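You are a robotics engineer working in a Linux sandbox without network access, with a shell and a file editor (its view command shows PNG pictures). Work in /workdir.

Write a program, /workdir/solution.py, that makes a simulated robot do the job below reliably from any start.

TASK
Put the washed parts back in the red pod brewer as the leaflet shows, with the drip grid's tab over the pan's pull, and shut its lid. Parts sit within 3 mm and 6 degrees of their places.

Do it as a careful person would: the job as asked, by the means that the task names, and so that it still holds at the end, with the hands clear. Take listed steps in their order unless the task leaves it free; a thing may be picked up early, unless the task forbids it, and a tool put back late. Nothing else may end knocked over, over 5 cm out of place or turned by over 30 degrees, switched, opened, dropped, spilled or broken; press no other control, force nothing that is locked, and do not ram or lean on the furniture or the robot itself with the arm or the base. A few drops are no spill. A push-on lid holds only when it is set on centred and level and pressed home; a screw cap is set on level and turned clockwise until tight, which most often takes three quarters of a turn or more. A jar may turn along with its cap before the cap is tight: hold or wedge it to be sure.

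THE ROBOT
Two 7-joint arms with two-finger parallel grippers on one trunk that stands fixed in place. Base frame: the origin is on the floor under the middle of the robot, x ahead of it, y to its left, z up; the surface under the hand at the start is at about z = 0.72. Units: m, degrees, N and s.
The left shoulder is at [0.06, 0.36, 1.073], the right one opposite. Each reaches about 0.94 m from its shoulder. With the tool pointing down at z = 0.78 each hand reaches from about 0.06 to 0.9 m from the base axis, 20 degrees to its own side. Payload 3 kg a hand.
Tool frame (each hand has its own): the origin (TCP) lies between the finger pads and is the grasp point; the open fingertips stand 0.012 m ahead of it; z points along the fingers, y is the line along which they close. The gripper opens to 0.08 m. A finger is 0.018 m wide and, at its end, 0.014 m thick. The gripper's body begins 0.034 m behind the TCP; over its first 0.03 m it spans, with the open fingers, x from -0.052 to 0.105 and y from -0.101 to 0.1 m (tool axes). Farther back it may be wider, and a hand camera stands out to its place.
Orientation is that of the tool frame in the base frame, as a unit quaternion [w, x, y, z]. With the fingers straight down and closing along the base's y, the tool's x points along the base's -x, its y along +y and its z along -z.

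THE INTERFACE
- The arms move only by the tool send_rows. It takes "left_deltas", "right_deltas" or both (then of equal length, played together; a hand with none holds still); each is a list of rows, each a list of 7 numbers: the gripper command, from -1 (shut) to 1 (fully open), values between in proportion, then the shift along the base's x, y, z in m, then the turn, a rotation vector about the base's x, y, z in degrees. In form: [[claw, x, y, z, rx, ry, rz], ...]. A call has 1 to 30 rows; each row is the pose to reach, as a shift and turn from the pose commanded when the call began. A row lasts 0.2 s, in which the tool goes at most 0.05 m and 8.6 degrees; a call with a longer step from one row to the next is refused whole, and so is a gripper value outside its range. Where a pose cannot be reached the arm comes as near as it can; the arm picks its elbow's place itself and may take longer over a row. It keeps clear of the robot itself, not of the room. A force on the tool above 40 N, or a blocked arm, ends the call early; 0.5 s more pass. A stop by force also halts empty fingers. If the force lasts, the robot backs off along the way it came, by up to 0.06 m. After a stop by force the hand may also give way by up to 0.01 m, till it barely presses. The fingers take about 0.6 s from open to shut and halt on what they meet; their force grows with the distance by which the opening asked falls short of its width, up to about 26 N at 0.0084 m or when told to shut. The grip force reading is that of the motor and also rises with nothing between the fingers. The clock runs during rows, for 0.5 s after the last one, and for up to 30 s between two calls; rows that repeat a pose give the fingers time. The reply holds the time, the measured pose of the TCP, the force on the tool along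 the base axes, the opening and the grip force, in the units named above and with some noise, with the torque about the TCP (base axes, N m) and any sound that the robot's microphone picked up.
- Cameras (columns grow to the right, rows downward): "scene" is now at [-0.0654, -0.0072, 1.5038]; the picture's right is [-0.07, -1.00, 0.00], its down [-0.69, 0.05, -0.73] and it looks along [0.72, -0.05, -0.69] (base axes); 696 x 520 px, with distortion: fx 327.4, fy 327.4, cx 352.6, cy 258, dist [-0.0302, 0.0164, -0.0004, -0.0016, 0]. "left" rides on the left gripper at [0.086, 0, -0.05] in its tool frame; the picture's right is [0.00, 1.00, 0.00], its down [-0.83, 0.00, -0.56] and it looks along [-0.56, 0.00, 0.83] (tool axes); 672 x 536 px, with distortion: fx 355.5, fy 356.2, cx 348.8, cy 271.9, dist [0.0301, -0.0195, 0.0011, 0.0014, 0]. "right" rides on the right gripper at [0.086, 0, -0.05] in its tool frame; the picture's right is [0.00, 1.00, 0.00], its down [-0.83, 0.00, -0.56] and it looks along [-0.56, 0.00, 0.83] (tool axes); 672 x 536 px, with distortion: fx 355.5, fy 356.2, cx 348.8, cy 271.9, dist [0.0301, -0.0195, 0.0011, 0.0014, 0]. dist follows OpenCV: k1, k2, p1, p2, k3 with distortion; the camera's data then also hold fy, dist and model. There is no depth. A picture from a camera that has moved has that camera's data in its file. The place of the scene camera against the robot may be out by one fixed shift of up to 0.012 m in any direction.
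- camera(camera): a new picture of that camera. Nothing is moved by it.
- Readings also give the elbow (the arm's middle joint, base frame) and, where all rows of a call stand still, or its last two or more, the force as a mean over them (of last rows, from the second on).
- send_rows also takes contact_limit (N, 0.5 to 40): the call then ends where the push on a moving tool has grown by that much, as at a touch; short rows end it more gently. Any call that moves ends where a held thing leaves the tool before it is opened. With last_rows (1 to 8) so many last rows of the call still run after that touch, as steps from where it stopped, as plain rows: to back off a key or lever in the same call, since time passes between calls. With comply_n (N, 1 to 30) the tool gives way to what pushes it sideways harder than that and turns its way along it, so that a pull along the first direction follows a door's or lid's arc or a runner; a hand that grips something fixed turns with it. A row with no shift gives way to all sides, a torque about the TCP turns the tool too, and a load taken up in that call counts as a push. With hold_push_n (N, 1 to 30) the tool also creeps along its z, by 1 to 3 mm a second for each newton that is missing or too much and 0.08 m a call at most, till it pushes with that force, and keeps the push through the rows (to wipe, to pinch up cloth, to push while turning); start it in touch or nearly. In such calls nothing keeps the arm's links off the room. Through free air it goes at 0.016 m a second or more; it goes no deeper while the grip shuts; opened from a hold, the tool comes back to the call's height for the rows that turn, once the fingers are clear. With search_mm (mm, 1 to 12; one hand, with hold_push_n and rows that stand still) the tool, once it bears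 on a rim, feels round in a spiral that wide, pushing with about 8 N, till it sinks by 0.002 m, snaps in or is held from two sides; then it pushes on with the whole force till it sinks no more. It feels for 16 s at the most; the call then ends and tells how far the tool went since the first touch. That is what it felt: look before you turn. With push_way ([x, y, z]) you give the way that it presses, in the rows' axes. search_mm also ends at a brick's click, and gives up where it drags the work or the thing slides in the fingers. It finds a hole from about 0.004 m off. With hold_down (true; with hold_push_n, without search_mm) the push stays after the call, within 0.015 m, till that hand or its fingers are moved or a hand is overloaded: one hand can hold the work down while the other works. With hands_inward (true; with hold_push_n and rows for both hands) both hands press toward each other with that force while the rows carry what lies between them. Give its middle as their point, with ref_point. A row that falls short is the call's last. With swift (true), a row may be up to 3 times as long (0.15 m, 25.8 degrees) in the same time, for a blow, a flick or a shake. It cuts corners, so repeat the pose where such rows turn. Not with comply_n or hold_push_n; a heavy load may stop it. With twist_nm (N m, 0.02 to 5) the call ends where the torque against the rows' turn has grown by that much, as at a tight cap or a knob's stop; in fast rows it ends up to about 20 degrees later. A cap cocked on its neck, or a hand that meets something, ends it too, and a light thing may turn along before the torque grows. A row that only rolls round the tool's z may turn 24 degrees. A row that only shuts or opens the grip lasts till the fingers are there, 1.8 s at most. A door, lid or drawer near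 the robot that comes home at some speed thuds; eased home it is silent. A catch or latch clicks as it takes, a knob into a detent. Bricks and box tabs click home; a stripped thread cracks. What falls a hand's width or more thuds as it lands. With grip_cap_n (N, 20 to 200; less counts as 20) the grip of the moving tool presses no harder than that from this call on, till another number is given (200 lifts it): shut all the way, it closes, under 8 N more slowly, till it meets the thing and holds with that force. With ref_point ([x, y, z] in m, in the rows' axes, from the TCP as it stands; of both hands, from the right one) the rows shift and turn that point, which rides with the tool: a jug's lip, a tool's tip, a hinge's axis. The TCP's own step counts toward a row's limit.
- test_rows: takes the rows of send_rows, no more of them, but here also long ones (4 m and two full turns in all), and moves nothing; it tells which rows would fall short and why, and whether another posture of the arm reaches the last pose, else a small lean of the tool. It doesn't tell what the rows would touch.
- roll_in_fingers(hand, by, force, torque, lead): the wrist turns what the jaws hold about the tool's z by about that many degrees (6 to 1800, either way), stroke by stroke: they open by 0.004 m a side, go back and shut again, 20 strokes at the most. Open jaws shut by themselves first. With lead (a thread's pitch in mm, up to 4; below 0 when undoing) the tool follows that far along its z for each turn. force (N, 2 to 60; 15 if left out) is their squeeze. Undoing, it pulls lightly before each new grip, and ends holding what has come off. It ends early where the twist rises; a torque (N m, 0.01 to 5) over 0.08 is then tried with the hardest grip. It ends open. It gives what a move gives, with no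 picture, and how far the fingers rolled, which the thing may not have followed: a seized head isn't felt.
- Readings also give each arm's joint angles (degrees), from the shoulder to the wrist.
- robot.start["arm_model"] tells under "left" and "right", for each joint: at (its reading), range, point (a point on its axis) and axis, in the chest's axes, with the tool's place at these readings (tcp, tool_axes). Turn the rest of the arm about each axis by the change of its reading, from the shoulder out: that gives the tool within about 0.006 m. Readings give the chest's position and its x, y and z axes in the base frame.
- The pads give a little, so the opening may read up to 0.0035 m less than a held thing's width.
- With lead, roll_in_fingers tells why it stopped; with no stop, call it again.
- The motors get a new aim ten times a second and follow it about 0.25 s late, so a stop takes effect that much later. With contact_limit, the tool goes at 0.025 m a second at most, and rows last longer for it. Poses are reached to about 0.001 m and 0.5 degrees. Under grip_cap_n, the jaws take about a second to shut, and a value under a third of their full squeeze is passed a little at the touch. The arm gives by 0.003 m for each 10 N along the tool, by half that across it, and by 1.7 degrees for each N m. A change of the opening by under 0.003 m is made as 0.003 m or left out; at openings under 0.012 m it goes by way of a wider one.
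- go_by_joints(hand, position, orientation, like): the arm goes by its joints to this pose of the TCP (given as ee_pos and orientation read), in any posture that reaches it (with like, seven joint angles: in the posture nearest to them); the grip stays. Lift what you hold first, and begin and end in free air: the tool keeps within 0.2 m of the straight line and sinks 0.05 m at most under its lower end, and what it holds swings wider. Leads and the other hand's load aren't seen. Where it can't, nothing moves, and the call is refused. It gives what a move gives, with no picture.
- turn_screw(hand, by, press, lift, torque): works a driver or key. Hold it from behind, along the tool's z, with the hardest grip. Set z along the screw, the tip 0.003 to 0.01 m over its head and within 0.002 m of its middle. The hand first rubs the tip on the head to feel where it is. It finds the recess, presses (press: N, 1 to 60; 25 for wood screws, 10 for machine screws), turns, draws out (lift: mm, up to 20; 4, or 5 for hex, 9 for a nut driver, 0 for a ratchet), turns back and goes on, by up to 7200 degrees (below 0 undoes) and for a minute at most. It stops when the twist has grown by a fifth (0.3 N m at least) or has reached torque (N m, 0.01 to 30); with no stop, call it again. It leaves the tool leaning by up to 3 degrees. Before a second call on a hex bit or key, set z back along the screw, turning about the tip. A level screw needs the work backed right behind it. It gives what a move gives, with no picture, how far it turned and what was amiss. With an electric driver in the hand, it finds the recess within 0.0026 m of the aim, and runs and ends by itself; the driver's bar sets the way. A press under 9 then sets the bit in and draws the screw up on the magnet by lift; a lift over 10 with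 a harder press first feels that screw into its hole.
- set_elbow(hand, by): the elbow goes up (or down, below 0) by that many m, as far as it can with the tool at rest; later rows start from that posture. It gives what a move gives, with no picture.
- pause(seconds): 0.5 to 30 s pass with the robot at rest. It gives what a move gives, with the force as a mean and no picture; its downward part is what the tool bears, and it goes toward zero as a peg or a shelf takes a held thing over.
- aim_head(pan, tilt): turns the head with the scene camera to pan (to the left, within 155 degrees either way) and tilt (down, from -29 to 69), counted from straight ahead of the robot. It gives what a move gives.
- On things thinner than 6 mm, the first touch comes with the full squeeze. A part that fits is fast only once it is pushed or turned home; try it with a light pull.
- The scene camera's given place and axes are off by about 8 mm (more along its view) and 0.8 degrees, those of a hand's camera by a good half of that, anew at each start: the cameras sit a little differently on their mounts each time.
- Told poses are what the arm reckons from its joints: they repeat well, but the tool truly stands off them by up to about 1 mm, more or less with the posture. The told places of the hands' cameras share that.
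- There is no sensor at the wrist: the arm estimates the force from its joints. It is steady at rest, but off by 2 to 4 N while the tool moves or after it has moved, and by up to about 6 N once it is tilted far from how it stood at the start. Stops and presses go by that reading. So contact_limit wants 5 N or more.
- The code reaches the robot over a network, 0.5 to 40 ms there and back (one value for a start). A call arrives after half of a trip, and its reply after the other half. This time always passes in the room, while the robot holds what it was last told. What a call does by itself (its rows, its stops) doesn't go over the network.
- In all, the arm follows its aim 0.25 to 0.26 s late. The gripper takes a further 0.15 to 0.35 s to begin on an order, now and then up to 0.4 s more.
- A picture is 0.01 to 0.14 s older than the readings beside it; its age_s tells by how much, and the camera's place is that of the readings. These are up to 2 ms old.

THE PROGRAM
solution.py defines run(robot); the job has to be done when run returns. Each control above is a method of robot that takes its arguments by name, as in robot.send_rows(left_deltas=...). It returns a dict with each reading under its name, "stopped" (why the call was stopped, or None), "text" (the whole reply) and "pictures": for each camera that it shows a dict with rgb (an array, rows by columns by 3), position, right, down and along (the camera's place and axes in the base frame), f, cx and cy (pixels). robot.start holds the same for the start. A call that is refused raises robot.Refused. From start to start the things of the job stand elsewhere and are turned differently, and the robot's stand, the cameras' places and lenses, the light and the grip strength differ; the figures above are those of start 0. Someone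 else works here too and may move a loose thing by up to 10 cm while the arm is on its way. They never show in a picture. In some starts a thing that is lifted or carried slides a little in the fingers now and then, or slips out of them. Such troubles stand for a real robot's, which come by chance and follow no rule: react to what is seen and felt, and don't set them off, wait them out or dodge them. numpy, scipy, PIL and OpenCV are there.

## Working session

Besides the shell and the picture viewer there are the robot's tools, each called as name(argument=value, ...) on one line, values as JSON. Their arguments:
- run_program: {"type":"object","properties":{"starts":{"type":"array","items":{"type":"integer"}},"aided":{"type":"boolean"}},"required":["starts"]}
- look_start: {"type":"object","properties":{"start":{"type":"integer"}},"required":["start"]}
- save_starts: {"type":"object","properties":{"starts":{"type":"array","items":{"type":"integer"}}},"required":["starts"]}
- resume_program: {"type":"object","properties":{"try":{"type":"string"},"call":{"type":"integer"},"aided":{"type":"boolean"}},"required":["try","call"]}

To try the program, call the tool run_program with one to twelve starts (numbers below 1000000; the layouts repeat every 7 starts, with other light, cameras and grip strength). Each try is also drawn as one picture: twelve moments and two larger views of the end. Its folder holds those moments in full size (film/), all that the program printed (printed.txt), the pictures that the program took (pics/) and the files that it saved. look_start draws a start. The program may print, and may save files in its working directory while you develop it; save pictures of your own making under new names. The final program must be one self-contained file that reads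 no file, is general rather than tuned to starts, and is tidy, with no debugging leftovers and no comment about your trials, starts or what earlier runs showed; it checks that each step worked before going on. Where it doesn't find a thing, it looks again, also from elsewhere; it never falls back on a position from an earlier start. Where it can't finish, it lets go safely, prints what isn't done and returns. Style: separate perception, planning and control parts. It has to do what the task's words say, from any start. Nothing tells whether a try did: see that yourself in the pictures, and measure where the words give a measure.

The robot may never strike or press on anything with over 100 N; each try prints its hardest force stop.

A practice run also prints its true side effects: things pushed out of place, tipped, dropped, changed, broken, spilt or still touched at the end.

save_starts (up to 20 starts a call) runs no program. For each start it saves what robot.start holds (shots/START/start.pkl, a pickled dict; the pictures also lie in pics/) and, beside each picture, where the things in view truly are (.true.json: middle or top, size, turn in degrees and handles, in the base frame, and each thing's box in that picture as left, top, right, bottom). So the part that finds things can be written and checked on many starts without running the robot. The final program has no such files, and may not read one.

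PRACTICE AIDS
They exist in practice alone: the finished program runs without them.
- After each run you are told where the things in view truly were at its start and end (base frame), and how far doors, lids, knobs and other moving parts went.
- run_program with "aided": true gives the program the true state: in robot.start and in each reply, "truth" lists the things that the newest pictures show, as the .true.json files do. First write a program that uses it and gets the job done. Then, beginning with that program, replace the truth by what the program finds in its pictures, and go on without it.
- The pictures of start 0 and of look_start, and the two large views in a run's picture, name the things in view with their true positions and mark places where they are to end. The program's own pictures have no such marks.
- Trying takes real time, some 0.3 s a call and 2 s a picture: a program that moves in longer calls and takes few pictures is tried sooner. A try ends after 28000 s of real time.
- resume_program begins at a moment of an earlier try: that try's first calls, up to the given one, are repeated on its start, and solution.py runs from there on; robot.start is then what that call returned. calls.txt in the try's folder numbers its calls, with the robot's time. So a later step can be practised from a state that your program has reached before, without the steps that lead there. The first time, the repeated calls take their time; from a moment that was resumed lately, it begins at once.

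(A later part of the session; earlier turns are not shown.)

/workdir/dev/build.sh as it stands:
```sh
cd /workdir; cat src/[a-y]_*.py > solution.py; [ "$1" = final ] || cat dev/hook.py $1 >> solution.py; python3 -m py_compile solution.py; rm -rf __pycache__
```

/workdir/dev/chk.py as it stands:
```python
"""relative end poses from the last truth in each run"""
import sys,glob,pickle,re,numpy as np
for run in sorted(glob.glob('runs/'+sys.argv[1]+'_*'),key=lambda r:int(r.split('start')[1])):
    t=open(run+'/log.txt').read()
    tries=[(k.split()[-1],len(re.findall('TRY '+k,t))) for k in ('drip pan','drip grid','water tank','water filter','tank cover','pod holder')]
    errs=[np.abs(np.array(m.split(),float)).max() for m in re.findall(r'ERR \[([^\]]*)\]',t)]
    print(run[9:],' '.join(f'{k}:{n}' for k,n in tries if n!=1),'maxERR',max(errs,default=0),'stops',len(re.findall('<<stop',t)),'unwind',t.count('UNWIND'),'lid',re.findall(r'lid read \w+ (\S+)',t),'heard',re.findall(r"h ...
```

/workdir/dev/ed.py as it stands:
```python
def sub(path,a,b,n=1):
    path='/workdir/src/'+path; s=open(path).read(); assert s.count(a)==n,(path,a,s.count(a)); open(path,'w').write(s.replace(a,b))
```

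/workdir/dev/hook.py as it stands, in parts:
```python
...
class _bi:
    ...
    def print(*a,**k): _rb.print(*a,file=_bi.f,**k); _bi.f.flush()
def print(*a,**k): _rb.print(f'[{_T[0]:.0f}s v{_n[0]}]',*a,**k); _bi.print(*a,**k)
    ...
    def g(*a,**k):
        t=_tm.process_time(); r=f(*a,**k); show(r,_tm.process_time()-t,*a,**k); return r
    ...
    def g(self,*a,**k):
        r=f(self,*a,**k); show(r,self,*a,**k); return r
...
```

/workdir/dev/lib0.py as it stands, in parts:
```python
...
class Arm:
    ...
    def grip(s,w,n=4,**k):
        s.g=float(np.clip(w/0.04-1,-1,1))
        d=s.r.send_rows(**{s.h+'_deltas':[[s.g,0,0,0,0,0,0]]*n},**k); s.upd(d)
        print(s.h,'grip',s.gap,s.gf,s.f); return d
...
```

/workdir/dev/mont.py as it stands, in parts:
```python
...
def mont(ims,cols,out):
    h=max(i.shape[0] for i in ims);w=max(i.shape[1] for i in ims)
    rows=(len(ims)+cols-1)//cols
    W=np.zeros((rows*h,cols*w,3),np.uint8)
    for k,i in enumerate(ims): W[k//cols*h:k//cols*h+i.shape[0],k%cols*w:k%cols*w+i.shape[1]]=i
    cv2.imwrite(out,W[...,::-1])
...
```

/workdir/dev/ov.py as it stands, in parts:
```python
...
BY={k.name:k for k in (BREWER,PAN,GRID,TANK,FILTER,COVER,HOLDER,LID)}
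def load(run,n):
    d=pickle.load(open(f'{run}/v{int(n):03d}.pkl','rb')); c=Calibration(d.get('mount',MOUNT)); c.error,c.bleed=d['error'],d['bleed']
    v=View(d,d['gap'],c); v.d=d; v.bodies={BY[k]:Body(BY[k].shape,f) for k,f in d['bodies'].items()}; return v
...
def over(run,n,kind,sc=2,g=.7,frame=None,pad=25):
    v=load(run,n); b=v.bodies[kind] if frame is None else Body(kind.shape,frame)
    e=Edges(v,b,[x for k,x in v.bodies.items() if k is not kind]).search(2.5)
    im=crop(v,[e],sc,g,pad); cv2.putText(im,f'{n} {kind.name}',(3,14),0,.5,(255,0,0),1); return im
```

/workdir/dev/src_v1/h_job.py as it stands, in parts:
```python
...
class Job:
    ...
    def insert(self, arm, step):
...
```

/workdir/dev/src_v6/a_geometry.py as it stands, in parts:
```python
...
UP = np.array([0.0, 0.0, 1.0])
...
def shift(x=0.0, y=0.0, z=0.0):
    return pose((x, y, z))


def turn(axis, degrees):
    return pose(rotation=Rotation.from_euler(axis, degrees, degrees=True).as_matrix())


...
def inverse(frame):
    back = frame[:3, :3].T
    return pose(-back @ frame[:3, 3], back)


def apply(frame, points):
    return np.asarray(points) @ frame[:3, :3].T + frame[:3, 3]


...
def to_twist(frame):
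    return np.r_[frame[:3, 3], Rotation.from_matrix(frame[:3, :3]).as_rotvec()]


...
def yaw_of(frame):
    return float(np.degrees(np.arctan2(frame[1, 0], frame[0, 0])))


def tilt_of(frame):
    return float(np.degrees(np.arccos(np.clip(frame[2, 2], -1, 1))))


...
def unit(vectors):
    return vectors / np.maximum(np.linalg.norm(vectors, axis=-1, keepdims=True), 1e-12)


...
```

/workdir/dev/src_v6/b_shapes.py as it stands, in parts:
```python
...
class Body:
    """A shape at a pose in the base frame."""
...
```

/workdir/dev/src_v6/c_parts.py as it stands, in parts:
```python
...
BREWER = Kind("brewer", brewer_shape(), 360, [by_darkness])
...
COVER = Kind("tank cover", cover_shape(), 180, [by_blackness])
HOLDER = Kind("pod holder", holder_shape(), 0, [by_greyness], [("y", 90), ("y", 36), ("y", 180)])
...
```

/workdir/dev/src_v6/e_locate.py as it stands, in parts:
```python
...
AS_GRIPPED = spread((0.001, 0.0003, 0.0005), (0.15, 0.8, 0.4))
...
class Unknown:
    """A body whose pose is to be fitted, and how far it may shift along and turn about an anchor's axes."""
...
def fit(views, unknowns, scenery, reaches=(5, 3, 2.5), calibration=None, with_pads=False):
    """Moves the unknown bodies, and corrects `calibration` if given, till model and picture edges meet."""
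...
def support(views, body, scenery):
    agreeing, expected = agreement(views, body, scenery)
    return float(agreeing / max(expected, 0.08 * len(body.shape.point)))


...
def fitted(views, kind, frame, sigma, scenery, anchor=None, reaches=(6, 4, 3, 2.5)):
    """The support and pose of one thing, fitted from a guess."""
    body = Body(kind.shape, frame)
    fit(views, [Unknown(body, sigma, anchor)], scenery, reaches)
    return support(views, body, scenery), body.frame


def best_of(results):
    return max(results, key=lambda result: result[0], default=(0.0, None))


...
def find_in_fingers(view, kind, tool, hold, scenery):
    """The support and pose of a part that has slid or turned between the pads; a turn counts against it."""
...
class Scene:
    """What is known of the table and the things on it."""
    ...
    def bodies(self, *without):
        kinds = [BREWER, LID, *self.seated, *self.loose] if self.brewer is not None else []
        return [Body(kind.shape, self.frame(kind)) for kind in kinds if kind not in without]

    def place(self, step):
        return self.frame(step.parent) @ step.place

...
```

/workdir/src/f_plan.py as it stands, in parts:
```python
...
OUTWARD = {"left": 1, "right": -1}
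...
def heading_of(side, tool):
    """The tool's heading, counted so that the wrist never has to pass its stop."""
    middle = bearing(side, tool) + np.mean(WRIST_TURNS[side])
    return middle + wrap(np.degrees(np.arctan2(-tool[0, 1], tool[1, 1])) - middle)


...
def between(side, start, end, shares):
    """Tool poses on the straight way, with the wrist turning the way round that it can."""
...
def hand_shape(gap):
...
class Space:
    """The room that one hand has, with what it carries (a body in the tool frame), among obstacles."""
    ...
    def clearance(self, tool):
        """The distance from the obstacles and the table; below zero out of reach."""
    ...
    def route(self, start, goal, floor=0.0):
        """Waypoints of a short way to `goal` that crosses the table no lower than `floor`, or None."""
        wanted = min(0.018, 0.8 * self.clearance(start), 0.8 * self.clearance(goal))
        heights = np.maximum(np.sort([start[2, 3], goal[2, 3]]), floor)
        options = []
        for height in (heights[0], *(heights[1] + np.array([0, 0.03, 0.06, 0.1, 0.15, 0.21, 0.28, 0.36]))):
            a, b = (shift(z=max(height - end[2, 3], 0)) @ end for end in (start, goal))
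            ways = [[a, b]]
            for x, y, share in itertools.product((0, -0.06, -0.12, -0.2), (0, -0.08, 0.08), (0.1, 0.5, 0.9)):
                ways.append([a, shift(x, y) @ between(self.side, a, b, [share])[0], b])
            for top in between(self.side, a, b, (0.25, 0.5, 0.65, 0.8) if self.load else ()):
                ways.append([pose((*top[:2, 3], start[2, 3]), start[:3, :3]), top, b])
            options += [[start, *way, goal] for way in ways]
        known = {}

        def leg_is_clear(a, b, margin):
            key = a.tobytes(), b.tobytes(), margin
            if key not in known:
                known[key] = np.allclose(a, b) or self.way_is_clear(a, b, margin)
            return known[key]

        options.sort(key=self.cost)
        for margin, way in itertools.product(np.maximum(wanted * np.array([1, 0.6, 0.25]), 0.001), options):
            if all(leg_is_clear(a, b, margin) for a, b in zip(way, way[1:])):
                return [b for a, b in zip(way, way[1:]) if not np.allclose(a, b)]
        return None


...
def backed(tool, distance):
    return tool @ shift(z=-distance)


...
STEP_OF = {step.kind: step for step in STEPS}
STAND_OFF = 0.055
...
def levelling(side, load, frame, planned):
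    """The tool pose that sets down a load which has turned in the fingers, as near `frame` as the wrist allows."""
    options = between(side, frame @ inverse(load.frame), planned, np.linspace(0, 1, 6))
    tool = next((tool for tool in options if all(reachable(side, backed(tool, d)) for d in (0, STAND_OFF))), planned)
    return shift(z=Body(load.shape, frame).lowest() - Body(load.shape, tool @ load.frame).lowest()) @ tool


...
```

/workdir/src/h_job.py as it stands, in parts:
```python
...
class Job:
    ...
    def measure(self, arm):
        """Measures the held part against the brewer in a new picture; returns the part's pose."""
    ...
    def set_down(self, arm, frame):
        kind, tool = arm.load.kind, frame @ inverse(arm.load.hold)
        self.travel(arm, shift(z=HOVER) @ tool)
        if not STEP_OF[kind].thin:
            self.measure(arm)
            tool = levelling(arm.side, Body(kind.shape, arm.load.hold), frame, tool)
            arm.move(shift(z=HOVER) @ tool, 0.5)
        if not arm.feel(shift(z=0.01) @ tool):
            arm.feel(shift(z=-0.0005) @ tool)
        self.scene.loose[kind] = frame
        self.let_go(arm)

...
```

```bash
cd /workdir; python3 dev/chk.py 046 | cut -c1-200; for r in 3007 3021; do echo == $r; grep -B6 -A4 "no free way" runs/046_start$r/log.txt | cut -c1-230; done; for r in 3007 3014; do echo == $r; grep -B9 -A2 "has been moved" runs/046_start$r/log.txt | cut -c1-200; done
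```

```text
start3007  maxERR 4.9 stops 0 unwind 1 lid ['104.9', '0.1'] heard []
start3013  maxERR 1.9 stops 0 unwind 1 lid ['105.2', '0.1'] heard []
start3014  maxERR 5.3 stops 0 unwind 1 lid ['105.2', '0.2'] heard []
start3015  maxERR 1.9 stops 1 unwind 2 lid ['105.3', '0.2'] heard []
start3016  maxERR 2.2 stops 0 unwind 1 lid ['105.1', '0.1'] heard []
start3017  maxERR 2.1 stops 2 unwind 2 lid ['105.1', '0.2'] heard []
start3018  maxERR 1.3 stops 0 unwind 0 lid ['105.3', '0.2'] heard []
start3019  maxERR 3.7 stops 0 unwind 0 lid ['106.0', '0.2'] heard []
start3020  maxERR 2.3 stops 0 unwind 0 lid ['105.4', '0.1'] heard []
start3021  maxERR 7.9 stops 2 unwind 2 lid ['105.1', '0.1'] heard []
start3022  maxERR 1.8 stops 0 unwind 2 lid ['105.1', '0.2'] heard ["heard: thud'"]
start3023  maxERR 2.6 stops 0 unwind 1 lid ['105.1', '0.2'] heard []
== 3007

PLAN pod holder at (0.7330,0.1204,0.7198) yaw -0.6 tilt 0: ('pod holder', 'left', 'w 0.051 heading -46 lean 15 stop', None) 0.5s
[v51 t=342] follow pod holder True 1.00 [-0.3  0.1 -0.  -0.2]
[v52 t=344] follow pod holder True 1.00 [ 0.1  0.3  0.1 -0.4]
  feel False [0.3 0.  0.8] short [-0.1 -0.1  0.2]
  gap 0.0497 25.6
Setback: the left arm has no free way.
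[v53 t=355] track True 0.93 (0.7070,-0.0016,0.7201) yaw 12.1 tilt 0
[v54 t=359] (brewer 0.02 [0. 0. 0.]) held 0.94 hold [-0.8 -0.4  0.4 -0.2  0.2  0.1] at [  89.7  254.5 -119.1    0.     0.3  -12.1] ERR [ 1.  -0.3 -0.6] tilt 0.3/0
  feel False [-0.3 -0.6 -0.1] short [ 0.5 -0.9  0.2]
  feel False [ 0.5 -0.6  0.7] short [-0.4  0.2  0.5]
== 3021
PLAN pod holder at (0.7324,0.1194,0.7199) yaw -0.4 tilt 0: ('pod holder', 'left', 'w 0.051 heading -45 lean 15 stop', None) 0.5s
<<short right 4 mm 0.5 deg goal (0.6700,-0.4400,1.0300) yaw -160.0 tilt 180 heading 20 stretch 0.552 [-15.0, 13.6, 8.5, 107.0, -2.7, 59.5, -25.6] >>
[v60 t=460] follow pod holder True 1.00 [-0.5  0.5  0.1  1.2]
[v61 t=462] follow pod holder True 1.00 [0.  0.  0.3 0.4]
  feel False [-1.5 -1.5 -0.6] short [-0.  -0.8 -0.4]
  gap 0.0496 29.8
Setback: the left arm has no free way.
[v62 t=474] track True 0.91 (0.7040,-0.0030,0.7203) yaw 12.4 tilt 0
[v63 t=478] (brewer 0.02 [0. 0. 0.]) held 0.91 hold [-0.1 -0.  -0.3  0.6 -0.3  0.3] at [  91.   253.6 -119.3   -0.3   -0.4  -12.7] ERR [ 0.2 -1.4  0.2] tilt 0.3/0
  feel False [ 0.3 -1.4 -0.3] short [0.1 0.6 0.2]
  feel False [-2.  -0.9  1.8] short [ 0.4 -0.1  0.9]
== 3007
[v42 t=259] follow tank cover True 0.83 [ 0.4 -0.1  0.4  0.3]
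  feel False [-1.  -0.5 -1.2] short [1.1 0.1 0.2]
  gap 0.0116 25.1
[v43 t=270] (brewer 0.01 [0. 0. 0.]) held 0.60 hold [ 7.5  0.  -0.9  0.1  4.8 -0.1] at [-110.2 -197.7 -137.     0.4    4.5  -11.8] ERR [ 4.9  0.6 -4.2] tilt 4.5/0
  feel False [ 0.1  1.4 -1.1] short [ 0.1 -0.6  0.2]
  feel False [-0.8  0.7  0. ] short [-0.3  0.5 -0.2]

PLAN tank cover at (0.7078,-0.3022,0.7200) yaw 0.0 tilt 0: ('tank cover', 'right', 'w 0.047 heading 90 lean 18 stop', None) 0.3s
[v44 t=287] follow tank cover True 0.99 [-10.2  -2.3  -0.5  -4.5]
Setback: the tank cover has been moved.

PLAN tank cover at (0.6977,-0.3045,0.7195) yaw -4.5 tilt 0: ('tank cover', 'right', 'w 0.047 heading 86 lean 18 stop', None) 0.3s
== 3014
[v42 t=267] follow tank cover True 0.85 [-0.7 -0.3  0.5  0.1]
  feel False [-1.1 -0.4  0.9] short [0.2 0.4 0.5]
  gap 0.0116 20.2
[v43 t=278] (brewer 0.00 [0. 0. 0.]) held 0.60 hold [ 6.   0.   2.5 -0.   6.6  0.3] at [-108.9 -199.1 -140.8    0.7    6.3  -11.9] ERR [ 4.7 -1.6 -5.3] tilt 6.4/0
  feel False [-1.4  0.3  1.1] short [-0.2 -0.6 -0.8]
  feel False [-1.5 -0.3 -0.3] short [0.2 0.4 0.5]

PLAN tank cover at (0.7068,-0.3040,0.7200) yaw 0.0 tilt 0: ('tank cover', 'right', 'w 0.047 heading 90 lean 18 stop', None) 0.3s
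[v44 t=295] follow tank cover True 0.99 [-10.6  -1.4  -0.2  -1.7]
Setback: the tank cover has been moved.

PLAN tank cover at (0.6962,-0.3053,0.7198) yaw -1.7 tilt 0: ('tank cover', 'right', 'w 0.047 heading 88 lean 18 stop', None) 0.3s
```

```bash
cd /workdir && grep -B7 -A5 "thud" runs/046_start3022/log.txt | cut -c1-220; grep -n "^class Load" -A40 src/e_locate.py; grep -n "^def fitted" -A22 src/*.py | cut -d- -f3- ; grep -n "^def refine" -A60 src/d_vision.py | cut -d- -f2-; grep -n -E "^(ANYHOW|ON_TABLE|IN_PLACE|IN_HAND|IN_FINGERS)" src/*.py; cat dev/show.py | head -30
```

```text
placed pod holder 0.99 [-0.1  0.   0.  -0.   0.  -0. ] ERR [0.6 0.5 0.1] tilt 0.0/0
[v60 t=448] track True 0.79 (0.6946,-0.0058,0.7199) yaw 15.9 tilt 0
lid read True 105.1
  feel False [-2.1  2.4 -0.3] short [-0.1 -0.1 -0.1]
  gap 0.0439 39.3
  feel False [ 5.4 -0.7 -0.3] short [2.3 1.2 0.3]
  feel False [3.2 4.2 3.6] short [0.2 0.8 2.1]
<< 474.3 ['heard: thud'] >>
  feel True [2.  2.6 0. ] short [0.4 0.8 5.5]
  press 15 [-3.1  7.1 14.6] z 0.9434
<<short left 8 mm 0.1 deg goal (0.5912,-0.0350,0.9917) yaw -163.9 tilt 165 heading 16 stretch 0.555 [44.6, 20.9, -6.1, 106.3, -14.4, 45.4, 64.5] >>
[v61 t=486] track True 0.76 (0.6909,-0.0055,0.7198) yaw 16.2 tilt 0
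lid read True 0.2
234:class Load:
235-    """A part in the fingers: its pose in the tool frame as gripped and as last measured, and where it lay."""
236-
237-    def __init__(self, kind, grip, hold, origin):
238-        self.kind, self.grip, self.gripped, self.hold, self.origin = kind, grip, hold, hold, origin
239-
240-    def measure(self, view, tool, scenery):
241-        kind = HELD_TANK if self.kind is TANK else self.kind
242-        kept = support([view], Body(kind.shape, tool @ self.hold), scenery)
243-        quality, frame = best_of(fitted([view], kind, tool @ self.gripped, AS_GRIPPED, scenery, tool, reaches)
244-                                 for reaches in ((6, 4, 3, 2.5), (12, 8, 5, 3, 2.5)))
245-        if max(kept, quality) < 0.8:
246-            better, slid = find_in_fingers(view, kind, tool, self.gripped, scenery)
247-            if outdoes(better, max(kept, quality), 0.15):
248-                quality, frame, self.gripped = better, slid, inverse(tool) @ slid
249-        if outdoes(quality, kept, 0):
250-            self.hold = inverse(tool) @ frame
251-
252-
253-class Scene:
254-    """What is known of the table and the things on it."""
255-
256-    def __init__(self):
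257-        self.table = TABLE_HEIGHT
258-        self.brewer = None          # its pose
259-        self.lid = LID_OPEN         # its angle
260-        self.loose = {}             # the poses of parts that lie about
261-        self.seated = {}            # the poses of parts in the brewer, in the brewer's frame
262-        self.hunches = []           # doubtful sightings, as (kind, support, pose)
263-
264-    def frame(self, kind):
265-        if kind is BREWER:
266-            return self.brewer
267-        if kind is LID:
268-            return self.brewer @ HINGE @ turn("y", self.lid)
269-        return self.brewer @ self.seated[kind] if kind in self.seated else self.loose[kind]
270-
271-    def bodies(self, *without):
272-        kinds = [BREWER, LID, *self.seated, *self.loose] if self.brewer is not None else []
273-        return [Body(kind.shape, self.frame(kind)) for kind in kinds if kind not in without]
274-
src/e_locate.py:146:def fitted(views, kind, frame, sigma, scenery, anchor=None, reaches=(6, 4, 3, 2.5)):
    """The support and pose of one thing, fitted from a guess."""
    body = Body(kind.shape, frame)
    fit(views, [Unknown(body, sigma, anchor)], scenery, reaches)
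    return support(views, body, scenery), body.frame


def best_of(results):
    return max(results, key=lambda result: result[0], default=(0.0, None))


def overlaps(kind, frame, scenery):
    points = apply(frame, kind.middle + 0.8 * (kind.shape.point[::4] - kind.middle))
    return any(np.mean(b.distance(points) == 0) > 0.03 for b in scenery)


def has_its_colours(view, body, scenery):
    """Whether the picture is about as dark and as blue as the body, in each of the body's colours."""
    shares = np.array(list(itertools.product(np.linspace(0.05, 0.95, 9), repeat=3)))
    points = apply(body.frame, body.shape.bounds[0] + shares * np.ptp(body.shape.bounds, axis=0))
    eye, pixels, table = view.camera[:3, 3], view.project(points), view.table_colour()
    depth, colours, _ = trace(eye, points, [body])
    other, _, glass = trace(eye, points, [view.fingers, *scenery])
src/e_locate.py:6:ON_TABLE = spread((0.02, 0.02, 0.0005), (0.1, 0.1, 20))
src/e_locate.py:7:IN_PLACE = spread((0.0006, 0.0006, 0.0001), (0.05, 0.05, 0.5))
src/e_locate.py:8:IN_FINGERS = spread((0.005, 0.0004, 0.005), (0.5, 10, 0.7))
src/e_locate.py:10:ANYHOW = spread(0.004, 3)
import sys; sys.path.insert(0,'/workdir/dev')
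from ov import *
ims=[]
for a in sys.argv[3:]:
    r,n=a.split(':'); v=load('/workdir/runs/'+r,n); im=np.ascontiguousarray((v.rgb*255).astype(np.uint8)[::-1,::-1]); 
    im=cv2.resize(im,None,fx=float(sys.argv[2]),fy=float(sys.argv[2]),interpolation=cv2.INTER_CUBIC)
    cv2.putText(im,a,(3,14),0,.5,(255,0,0),1); ims.append(im)
mont(ims,int(sys.argv[1]),'/workdir/dev/m.png')
```

```bash
cd /workdir && sed -n 5,12p src/e_locate.py; grep -n "^def outdoes" -A6 src/e_locate.py; grep -n "^def find_in_fingers" -A22 src/e_locate.py; cat dev/ov.py | head -50; grep -c thud runs/04[0-6]_*/log.txt | grep -v ":0"
```

```text
# How far a guessed pose may be out, along and about each axis.
ON_TABLE = spread((0.02, 0.02, 0.0005), (0.1, 0.1, 20))
IN_PLACE = spread((0.0006, 0.0006, 0.0001), (0.05, 0.05, 0.5))
IN_FINGERS = spread((0.005, 0.0004, 0.005), (0.5, 10, 0.7))
AS_GRIPPED = spread((0.001, 0.0003, 0.0005), (0.15, 0.8, 0.4))
ANYHOW = spread(0.004, 3)
STEADY = spread(0.0007, 0.12)
NUDGED = spread((0.003, 0.003, 0.0007), (0.12, 0.12, 0.7))
229:def outdoes(quality, rival, lead):
230-    """Whether a fit is good and has this lead over a rival, or is fair and far ahead of it."""
231-    return quality > max(rival + lead, 0.65) or quality > max(rival + 0.3, 0.5)
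232-
233-
234-class Load:
235-    """A part in the fingers: its pose in the tool frame as gripped and as last measured, and where it lay."""
204:def find_in_fingers(view, kind, tool, hold, scenery):
205-    """The support and pose of a part that has slid or turned between the pads; a turn counts against it."""
206-    shifts = lattice(0.018, 0.001, tool[:3, 0], tool[:3, 2]) + 0.008 * tool[:3, 2]
207-    guesses = [(tool @ shift(z=slide) @ hold, AS_GRIPPED) for slide in np.arange(0.002, 0.017, 0.002)]
208-    guesses.append((tool @ hold, IN_FINGERS))
209-    for shade in kind.shades:
210-        matcher = Matcher(view, kind, shade, 2)
211-        scored = [matcher.best(tool @ turn("y", a) @ hold, shifts, scenery) for a in np.arange(-30, 30.1, 1.5)]
212-        guesses += [(frame, IN_FINGERS) for frame in leading(scored, 4, 0.003)]
213-    results = [fitted([view], kind, frame, sigma, scenery, tool) for frame, sigma in guesses]
214-    likeliest = inverse(tool) @ best_of(results)[1]
215-    results += [fitted([view], kind, tool @ turn("y", angle) @ likeliest, IN_FINGERS, scenery, tool)
216-                for angle in (-4, -2, 2, 4)]
217-    return best_of((quality - min(gap_between(tool @ hold, frame)[1] / 100, 0.1), frame) for quality, frame in results)
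218-
219-
220-def share_in_sight(view, body, scenery):
221-    """Roughly how much of a body is within the picture and not hidden."""
222-    points = apply(body.frame, body.shape.point[::6])
223-    eye = view.camera[:3, 3]
224-    depth, _, glass = trace(eye, points, [view.fingers, *(b for b in scenery if b is not body)])
225-    free = np.minimum(depth, glass) > np.linalg.norm(points - eye, axis=1)
226-    return float(np.mean(free & view.shows(view.project(points))))
"""python3 dev/ov.py RUN cols scale half kind1,kind2 n1 n2 ... : overlays of the state saved with the NEXT view's bodies if suffix +"""
import sys; sys.path.insert(0,'/workdir/dev')
from core import *
BY={k.name:k for k in (BREWER,PAN,GRID,TANK,FILTER,COVER,HOLDER,LID)}
def load(run,n):
    d=pickle.load(open(f'{run}/v{int(n):03d}.pkl','rb')); c=Calibration(d.get('mount',MOUNT)); c.error,c.bleed=d['error'],d['bleed']
    v=View(d,d['gap'],c); v.d=d; v.bodies={BY[k]:Body(BY[k].shape,f) for k,f in d['bodies'].items()}; return v
F=np.array([1e3]*3+[57.296]*3)
np.set_printoptions(suppress=True,linewidth=200,precision=2)
def crop(v,es,sc=2,g=.7,pad=25):
    im=draw(v,es,sc,g,0); P=(np.array(v.rgb.shape[1::-1])-1-np.vstack([e.pixel for e in es]))*sc
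    if not len(P): return im[::2,::2].copy()
    x0,y0=np.maximum(P.min(0)-pad*sc,0).astype(int); x1,y1=(P.max(0)+pad*sc).astype(int)
    return im[y0:y1,x0:x1].copy()
def over(run,n,kind,sc=2,g=.7,frame=None,pad=25):
    v=load(run,n); b=v.bodies[kind] if frame is None else Body(kind.shape,frame)
    e=Edges(v,b,[x for k,x in v.bodies.items() if k is not kind]).search(2.5)
    im=crop(v,[e],sc,g,pad); cv2.putText(im,f'{n} {kind.name}',(3,14),0,.5,(255,0,0),1); return im
runs/043_start2011/log.txt:1
runs/046_start3022/log.txt:1
```

```bash
cd /workdir/dev && cat > t1.py <<'E'
from ov import *
ims=[]
for run,n in (('046_start3007',43),('046_start3014',43),('045_start3007',43)):
    run='/workdir/runs/'+run
    v=load(run,n); b=v.bodies[COVER]; sc=[x for k,x in v.bodies.items() if k is not COVER]
    t=[t for k,t in v.d['truth'].items() if k.endswith('tank cover')][0]
    tool=v.tool; hold=inverse(tool)@b.frame
    q0=support([v],b,sc); q1,f1=fitted([v],COVER,b.frame,AS_GRIPPED,sc,tool); q2,f2=find_in_fingers(v,COVER,tool,hold,sc)
    print(q0,q1,q2,to_twist(inverse(b.frame)@f2)*F,(apply(b.frame,COVER.middle)-t['centre'])*1e3)
    ims+= [over(run,n,COVER,2,.6,pad=35),over(run,n,COVER,2,.6,frame=f2,pad=35)]
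mont(ims,2,'/workdir/dev/m.png')
E
python3 t1.py
```

```text
0.0 0.06793478260869565 0.5513855839594808 [-8.   -0.03 -3.78 -0.13  4.86 -0.16] [11.72  0.65 -0.38]
0.0 0.06793478260869565 0.5364565785535786 [-5.94  0.11 -5.48  0.17  6.35 -0.22] [ 9.13 -1.65  0.25]
0.0 0.033967391304347824 0.504245692704989 [-9.88 -0.   -8.07  0.05  8.95 -0.1 ] [14.35  1.15 -0.17]
```

View /workdir/dev/m.png

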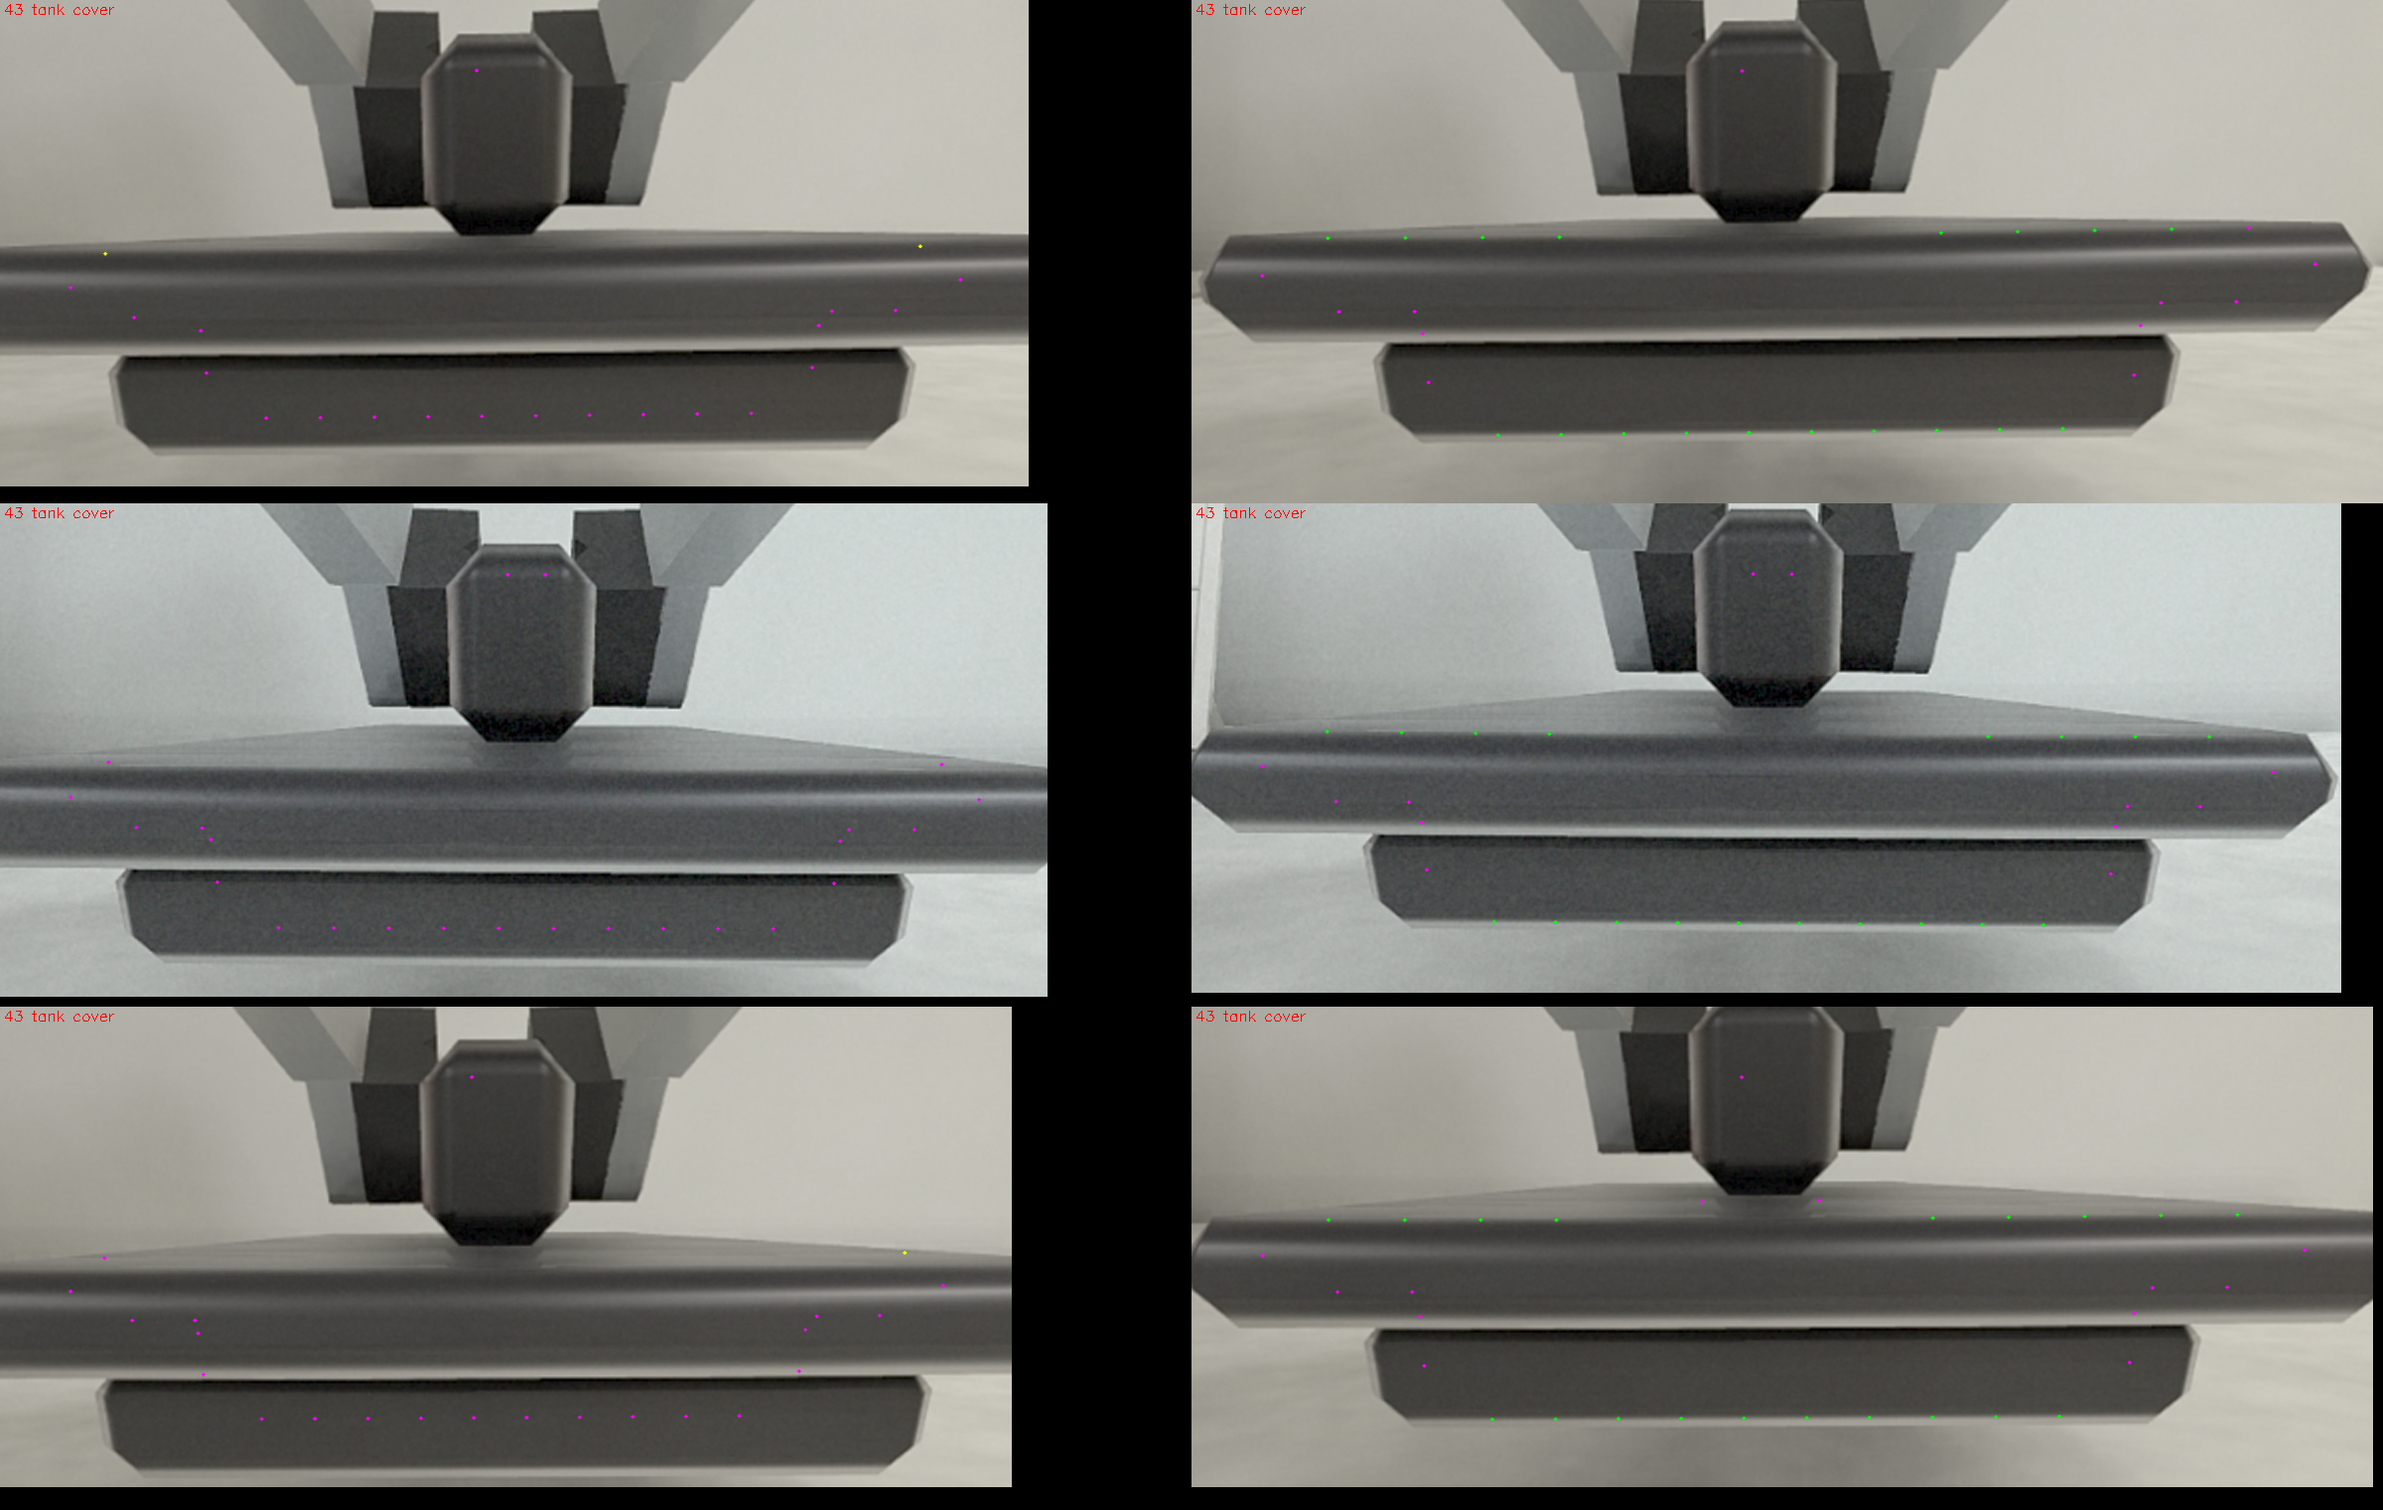

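```bash
cd /workdir/dev && cat > t2.py <<'E'
from ov import *
import time
for run,n in (('046_start3007',43),('046_start3014',43),('045_start3007',43)):
    run='/workdir/runs/'+run
    v=load(run,n); b=v.bodies[COVER]; sc=[x for k,x in v.bodies.items() if k is not COVER]
    t=[t for k,t in v.d['truth'].items() if k.endswith('tank cover')][0]
    tool=v.tool; level=unit(np.cross(tool[:3,1],UP))
    out=[]
    for step in (0.002,0.003):
      for reaches in ((6,4,3,2.5),(12,8,5,3,2.5)):
        q,f=best_of(fitted([v],COVER,shift(*d*level)@b.frame,AS_GRIPPED,sc,tool,reaches) for d in np.arange(-0.016,0.0161,step))
        out.append(f'{q:.2f} {(apply(f,COVER.middle)-t["centre"])*1e3} {tilt_of(f):.1f}')
    print(' | '.join(out))
# the holder's route
run='/workdir/runs/046_start3007'
v=load(run,53); print(v.d['load'],v.d['side'])
E
python3 t2.py; awk '$1>=344 && $1<=378' ../runs/046_start3007/joints.txt | cut -c1-110; grep -h "PLAN pod holder" ../runs/046_start30{07,14,21}/log.txt | cut -c1-200
```

```text
0.41 [ 6.62  0.66 -0.32] 1.4 | 0.51 [ 7.72  0.66 -0.89] 1.0 | 0.41 [ 6.15  0.68 -0.04] 1.6 | 0.51 [ 7.72  0.66 -0.89] 1.0
0.48 [ 1.06 -1.85  0.35] 0.6 | 0.50 [ 6.81 -1.59 -0.54] 0.9 | 0.41 [ 2.18 -1.63  0.38] 0.1 | 0.48 [ 0.12 -1.3   0.97] 0.3
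0.37 [ 2.86  1.11 -0.02] 0.3 | 0.48 [ 6.9   1.15 -0.61] 1.4 | 0.37 [ 0.87  1.41 -0.07] 0.8 | 0.48 [ 7.4   1.15 -0.94] 1.1
None right
344 v51 left [0.72 0.13 0.83] h -46 lean 15 [15.5, 39.7, 3.6, 102.0, 10.8, 25.2, -37.2] [0.3139, 0.284, 1.263]
345 v52 left [0.73 0.12 0.81] h -42 lean 15 [17.5, 43.5, 1.9, 99.7, 11.0, 23.2, -32.4] [0.3239, 0.274, 1.2451]
348 v52 left [0.73 0.12 0.78] h -42 lean 15 [18.2, 47.7, 1.5, 96.7, 13.2, 22.1, -34.2] [0.3338, 0.268, 1.225] 
349 v52 left [0.73 0.12 0.78] h -42 lean 15 [18.2, 47.7, 1.5, 96.7, 13.3, 22.1, -34.2] [0.3338, 0.268, 1.225] 
351 v52 left [0.73 0.12 0.8 ] h -42 lean 15 [18.3, 45.2, 1.2, 97.6, 12.9, 23.7, -33.7] [0.3281, 0.27, 1.237] [
355 v52 right [ 0.58 -0.26  1.09] h -0 lean 8 [-9.1, 0.7, 19.8, 113.3, 1.1, 73.9, 10.3] [0.145, -0.345, 1.388]
359 v53 left [0.71 0.26 0.81] h 0 lean 15 [25.1, 37.7, -14.7, 113.2, 19.5, 16.3, -3.6] [0.3011, 0.2699, 1.2742
361 v54 left [0.71 0.26 0.81] h -0 lean 15 [25.1, 37.6, -14.8, 113.2, 19.4, 16.4, -3.5] [0.3009, 0.2698, 1.275
363 v54 left [0.71 0.26 0.79] h -0 lean 16 [24.1, 40.1, -13.3, 112.6, 20.2, 13.8, -4.1] [0.31, 0.269, 1.2631] 
364 v54 left [0.71 0.26 0.78] h 0 lean 16 [22.7, 41.2, -11.9, 112.3, 20.8, 12.7, -4.9] [0.3149, 0.2721, 1.258]
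366 v54 left [0.71 0.26 0.78] h 0 lean 15 [22.8, 41.2, -12.1, 112.0, 20.6, 13.6, -4.7] [0.315, 0.272, 1.257] [
367 v54 left [0.69 0.26 0.83] h 0 lean 15 [25.9, 32.8, -15.4, 117.5, 18.4, 16.7, -3.0] [0.2841, 0.276, 1.295] 
371 v54 right [ 0.67 -0.44  1.03] h 20 lean 0 [-18.4, 14.0, 11.6, 106.6, -3.1, 60.1, -25.8] [0.212, -0.3931, 1
372 v54 left [0.69 0.26 0.91] h -0 lean 15 [32.3, 24.3, -22.8, 118.3, 14.5, 25.0, 0.1] [0.2459, 0.281, 1.3299]
374 v54 left [0.69 0.26 0.91] h -0 lean 15 [32.3, 24.3, -22.8, 118.3, 14.5, 25.0, 0.1] [0.2459, 0.281, 1.3299]
375 v55 left [0.69 0.26 0.83] h 0 lean 16 [28.3, 33.3, -17.5, 117.5, 18.8, 16.3, -2.7] [0.2821, 0.268, 1.2939]
377 v56 left [0.7  0.26 0.81] h 1 lean 15 [26.2, 37.2, -15.4, 114.8, 20.3, 15.3, -3.1] [0.2982, 0.2668, 1.276]
PLAN pod holder at (0.7330,0.1204,0.7198) yaw -0.6 tilt 0: ('pod holder', 'left', 'w 0.051 heading -46 lean 15 stop', None) 0.5s
PLAN pod holder at (0.7070,0.2584,0.7200) yaw 0.0 tilt 0: ('pod holder', 'left', 'w 0.051 heading -0 lean 15 stop', None) 0.5s
PLAN pod holder at (0.7320,0.1222,0.7198) yaw -0.5 tilt 0: ('pod holder', 'left', 'w 0.051 heading -46 lean 15 stop', None) 0.5s
PLAN pod holder at (0.7324,0.1194,0.7199) yaw -0.4 tilt 0: ('pod holder', 'left', 'w 0.051 heading -45 lean 15 stop', None) 0.5s
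PLAN pod holder at (0.7040,0.2570,0.7200) yaw 0.0 tilt 0: ('pod holder', 'left', 'w 0.051 heading -0 lean 15 stop', None) 0.6s
```

```bash
cd /workdir/dev && cat > t3.py <<'E'
from ov import *
import time
for run,n in (('046_start3007',52),('046_start3021',61)):
    v=load('/workdir/runs/'+run,n); S=Scene(); S.table=v.d['table']; S.brewer=v.bodies[BREWER].frame
    for k in v.d['seated']: S.seated[BY[k]]=inverse(S.brewer)@v.bodies[BY[k]].frame
    st=STEP_OF[HOLDER]; g=st.grips[0]
    start=shift(z=.02)@backed(v.tool,-STAND_OFF); goal=S.place(st)@st.way[0]@g.tool
    sp=Space('left',.05,[*S.bodies(),Body(hand_shape(v.d['hand'][0]),v.d['hand'][1])],S.table,Body(HOLDER.shape,inverse(g.tool)))
    print('clear',sp.clearance(start),sp.clearance(goal),heading_of('left',start),heading_of('left',goal),start[:3,3],goal[:3,3])
    print([round(sp.clearance(shift(z=z)@start)*1e3,1) for z in np.arange(0,.35,.02)])
    t=time.time(); r=sp.route(start,goal); print(r and [(w[:3,3].round(3).tolist(),round(heading_of('left',w))) for w in r],time.time()-t)
E
python3 t3.py
```

```text
clear 0.012637344053623736 0.017718523992662022 -45.941912746433246 12.128307183733995 [0.73 0.12 0.8 ] [ 0.67 -0.01  1.  ]
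[np.float64(12.6), np.float64(8.2), np.float64(6.7), np.float64(6.7), np.float64(6.3), np.float64(18.8), np.float64(22.0), np.float64(24.7), np.float64(27.3), np.float64(30.0), np.float64(30.0), np.float64(30.0), np.float64(30.0), np.float64(30.0), np.float64(30.0), np.float64(30.0), np.float64(30.0), np.float64(30.0)]
[([0.733, 0.121, 0.997], -46), ([0.643, 0.056, 0.997], -17), ([0.673, -0.009, 0.997], 12)] 1.3313665390014648
clear 0.01142864264026394 0.017718523992662022 -44.21026621785566 12.11650766484702 [0.73 0.12 0.8 ] [ 0.67 -0.01  1.  ]
[np.float64(11.4), np.float64(7.2), np.float64(5.8), np.float64(5.9), np.float64(5.4), np.float64(19.4), np.float64(20.4), np.float64(23.0), np.float64(26.2), np.float64(29.1), np.float64(30.0), np.float64(30.0), np.float64(30.0), np.float64(30.0), np.float64(30.0), np.float64(30.0), np.float64(30.0), np.float64(30.0)]
[([0.732, 0.12, 0.997], -44), ([0.642, 0.054, 0.997], -16), ([0.672, -0.012, 0.997], 12)] 2.2231693267822266
```

```bash
cd /workdir && grep -n "^def yaw_of" -A3 src/a_geometry.py && cat > /tmp/e2.py <<'E'
import sys; sys.path.insert(0,'/workdir/dev')
from ed import sub
sub('h_job.py','''        if not STEP_OF[kind].thin:
            self.measure(arm)
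            tool = levelling(''','''        if not STEP_OF[kind].thin and not arm.load.grip.skew:
            self.measure(arm)
            tool = levelling(''')
sub('e_locate.py','''    """The support and pose of one thing, fitted from a guess."""
    body = Body(kind.shape, frame)
    fit(views, [Unknown(body, sigma, anchor)], scenery, reaches)
    return support(views, body, scenery), body.frame
''','''    """The support and pose of one thing, fitted from a guess; a round one keeps the guess's spin."""
    body = Body(kind.shape, frame)
    fit(views, [Unknown(body, sigma, anchor)], scenery, reaches)
    spin = 0 if kind.period else yaw_of(inverse(frame) @ body.frame)
    return support(views, body, scenery), body.frame @ turn("z", -spin)
''')
sub('f_plan.py','''                ways.append([a, shift(x, y) @ between(self.side, a, b, [share])[0], b])
''','''                ways.append([a, shift(x, y) @ between(self.side, a, b, [share])[0], b])
            ways += [[aside @ start, aside @ a, *way[1:]] for way in ways if self.load]
''')
sub('f_plan.py','''        options = []
        for height in (heights[0]''','''        options, aside = [], shift(y=0.04 * OUTWARD[self.side])
        for height in (heights[0]''')
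E
python3 /tmp/e2.py && bash dev/build.sh && awk 'length>120' src/*.py; cat dev/core.py | head; cd dev; sed -i 's/start=shift(z=.02)@backed(v.tool,-STAND_OFF);/start=shift(z=.02)@backed(v.tool,-STAND_OFF); start=pose(start[:3,3],(turn("z",4)@start)[:3,:3]);/' t3.py; python3 t3.py | grep -v float64
```

```text
79:def yaw_of(frame):
80-    return float(np.degrees(np.arctan2(frame[1, 0], frame[0, 0])))
81-
82-
import sys,glob,pickle,json,os,time
sys.path.insert(0,'/workdir/dev')
for f in sorted(glob.glob('/workdir/src/[a-y]_*.py')): exec(compile(open(f).read(),f,'exec'))
from mont import mont,gam
KINDS={'red pod brewer':BREWER,'pod holder':HOLDER,'slim water tank':TANK,'water filter':FILTER,'tank cover':COVER,'black drip pan':PAN,'drip grid':GRID}
OFF={BREWER:(0,.036),PAN:(.0125,0)}
F=np.array([1e3]*3+[57.296]*3)
def true_frames(things):
    things=things["things"] if isinstance(things,dict) else things
    return {KINDS[t['name']]:flat(*t['centre'][:2],t['foot_top_z'][0],t['yaw']+90)@shift(*OFF.get(KINDS[t['name']],(0,0))) for t in things if t['name'] in KINDS}
clear 0.006954878445705544 0.017718523992662022 -41.941912746433246 12.128307183733995 [0.73 0.12 0.8 ] [ 0.67 -0.01  1.  ]
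[([0.733, 0.161, 0.799], -42), ([0.733, 0.161, 0.997], -42), ([0.643, 0.056, 0.997], -15), ([0.673, -0.009, 0.997], 12)] 1.5676181316375732
clear 0.005953936442379643 0.017718523992662022 -40.21026621785566 12.11650766484702 [0.73 0.12 0.8 ] [ 0.67 -0.01  1.  ]
[([0.732, 0.16, 0.799], -40), ([0.732, 0.16, 0.997], -40), ([0.642, 0.054, 0.997], -14), ([0.672, -0.012, 0.997], 12)] 1.7178819179534912
```

```bash
cd /workdir && bash dev/build.sh final && awk 'length>120' solution.py; sed -n 1,32p solution.py; grep -n -i -E "truth|hook|pkl|open\(|debug|trial|start [0-9]|earlier|runs? showed|todo|time\.sleep|pause" solution.py; python3 - <<'E'
import ast,re
s=open('solution.py').read(); t=ast.parse(s)
names=[n.name for n in ast.walk(t) if isinstance(n,(ast.FunctionDef,ast.ClassDef))]+[x.id for n in t.body if isinstance(n,ast.Assign) for tt in n.targets for x in ast.walk(tt) if isinstance(x,ast.Name)]
names+=[(a.asname or a.name) for n in t.body if isinstance(n,(ast.Import,ast.ImportFrom)) for a in n.names]
print('unused:',[n for n in set(names) if len(re.findall(r'\b'+re.escape(n)+r'\b',s))<2 and not n.startswith('__')])
E
grep -n "print(" solution.py; rm -rf dev/src_v7; cp -r src dev/src_v7; cp solution.py dev/final_v7.py
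```

```text
"""Reassembles the red pod brewer: pan, grid, tank, filter, cover, pod holder, then the lid.

Perception fits solid models of the parts to the edges in the hand cameras' pictures, planning
picks grips and collision-free ways, and control moves the arms under force limits. Every part is
measured in the fingers before it goes in, and measured again in its place after it is let go.
Units are metres, degrees and newtons; a pose is a 4 x 4 matrix.
"""
import copy
import itertools
from functools import partial

import cv2
import numpy as np
from scipy.spatial.transform import Rotation


class Trouble(Exception):
    """Something did not go as planned, and the scene may have changed."""


class Moved(Trouble):
    """A loose part is not where it was taken to be."""


class Hopeless(Exception):
    """The job cannot be finished."""


# ======================================================================================
# Geometry
# ======================================================================================

unused: []
1994:                print(f"Setback: {trouble}.")
2004:                print(f"While withdrawing: {trouble}.")
2013:            print("All parts are in place and the lid is shut.")
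2016:            print(f"Stopping, since {reason}. Not done: {', '.join(missing + ['the lid is not shut'])}.")
```

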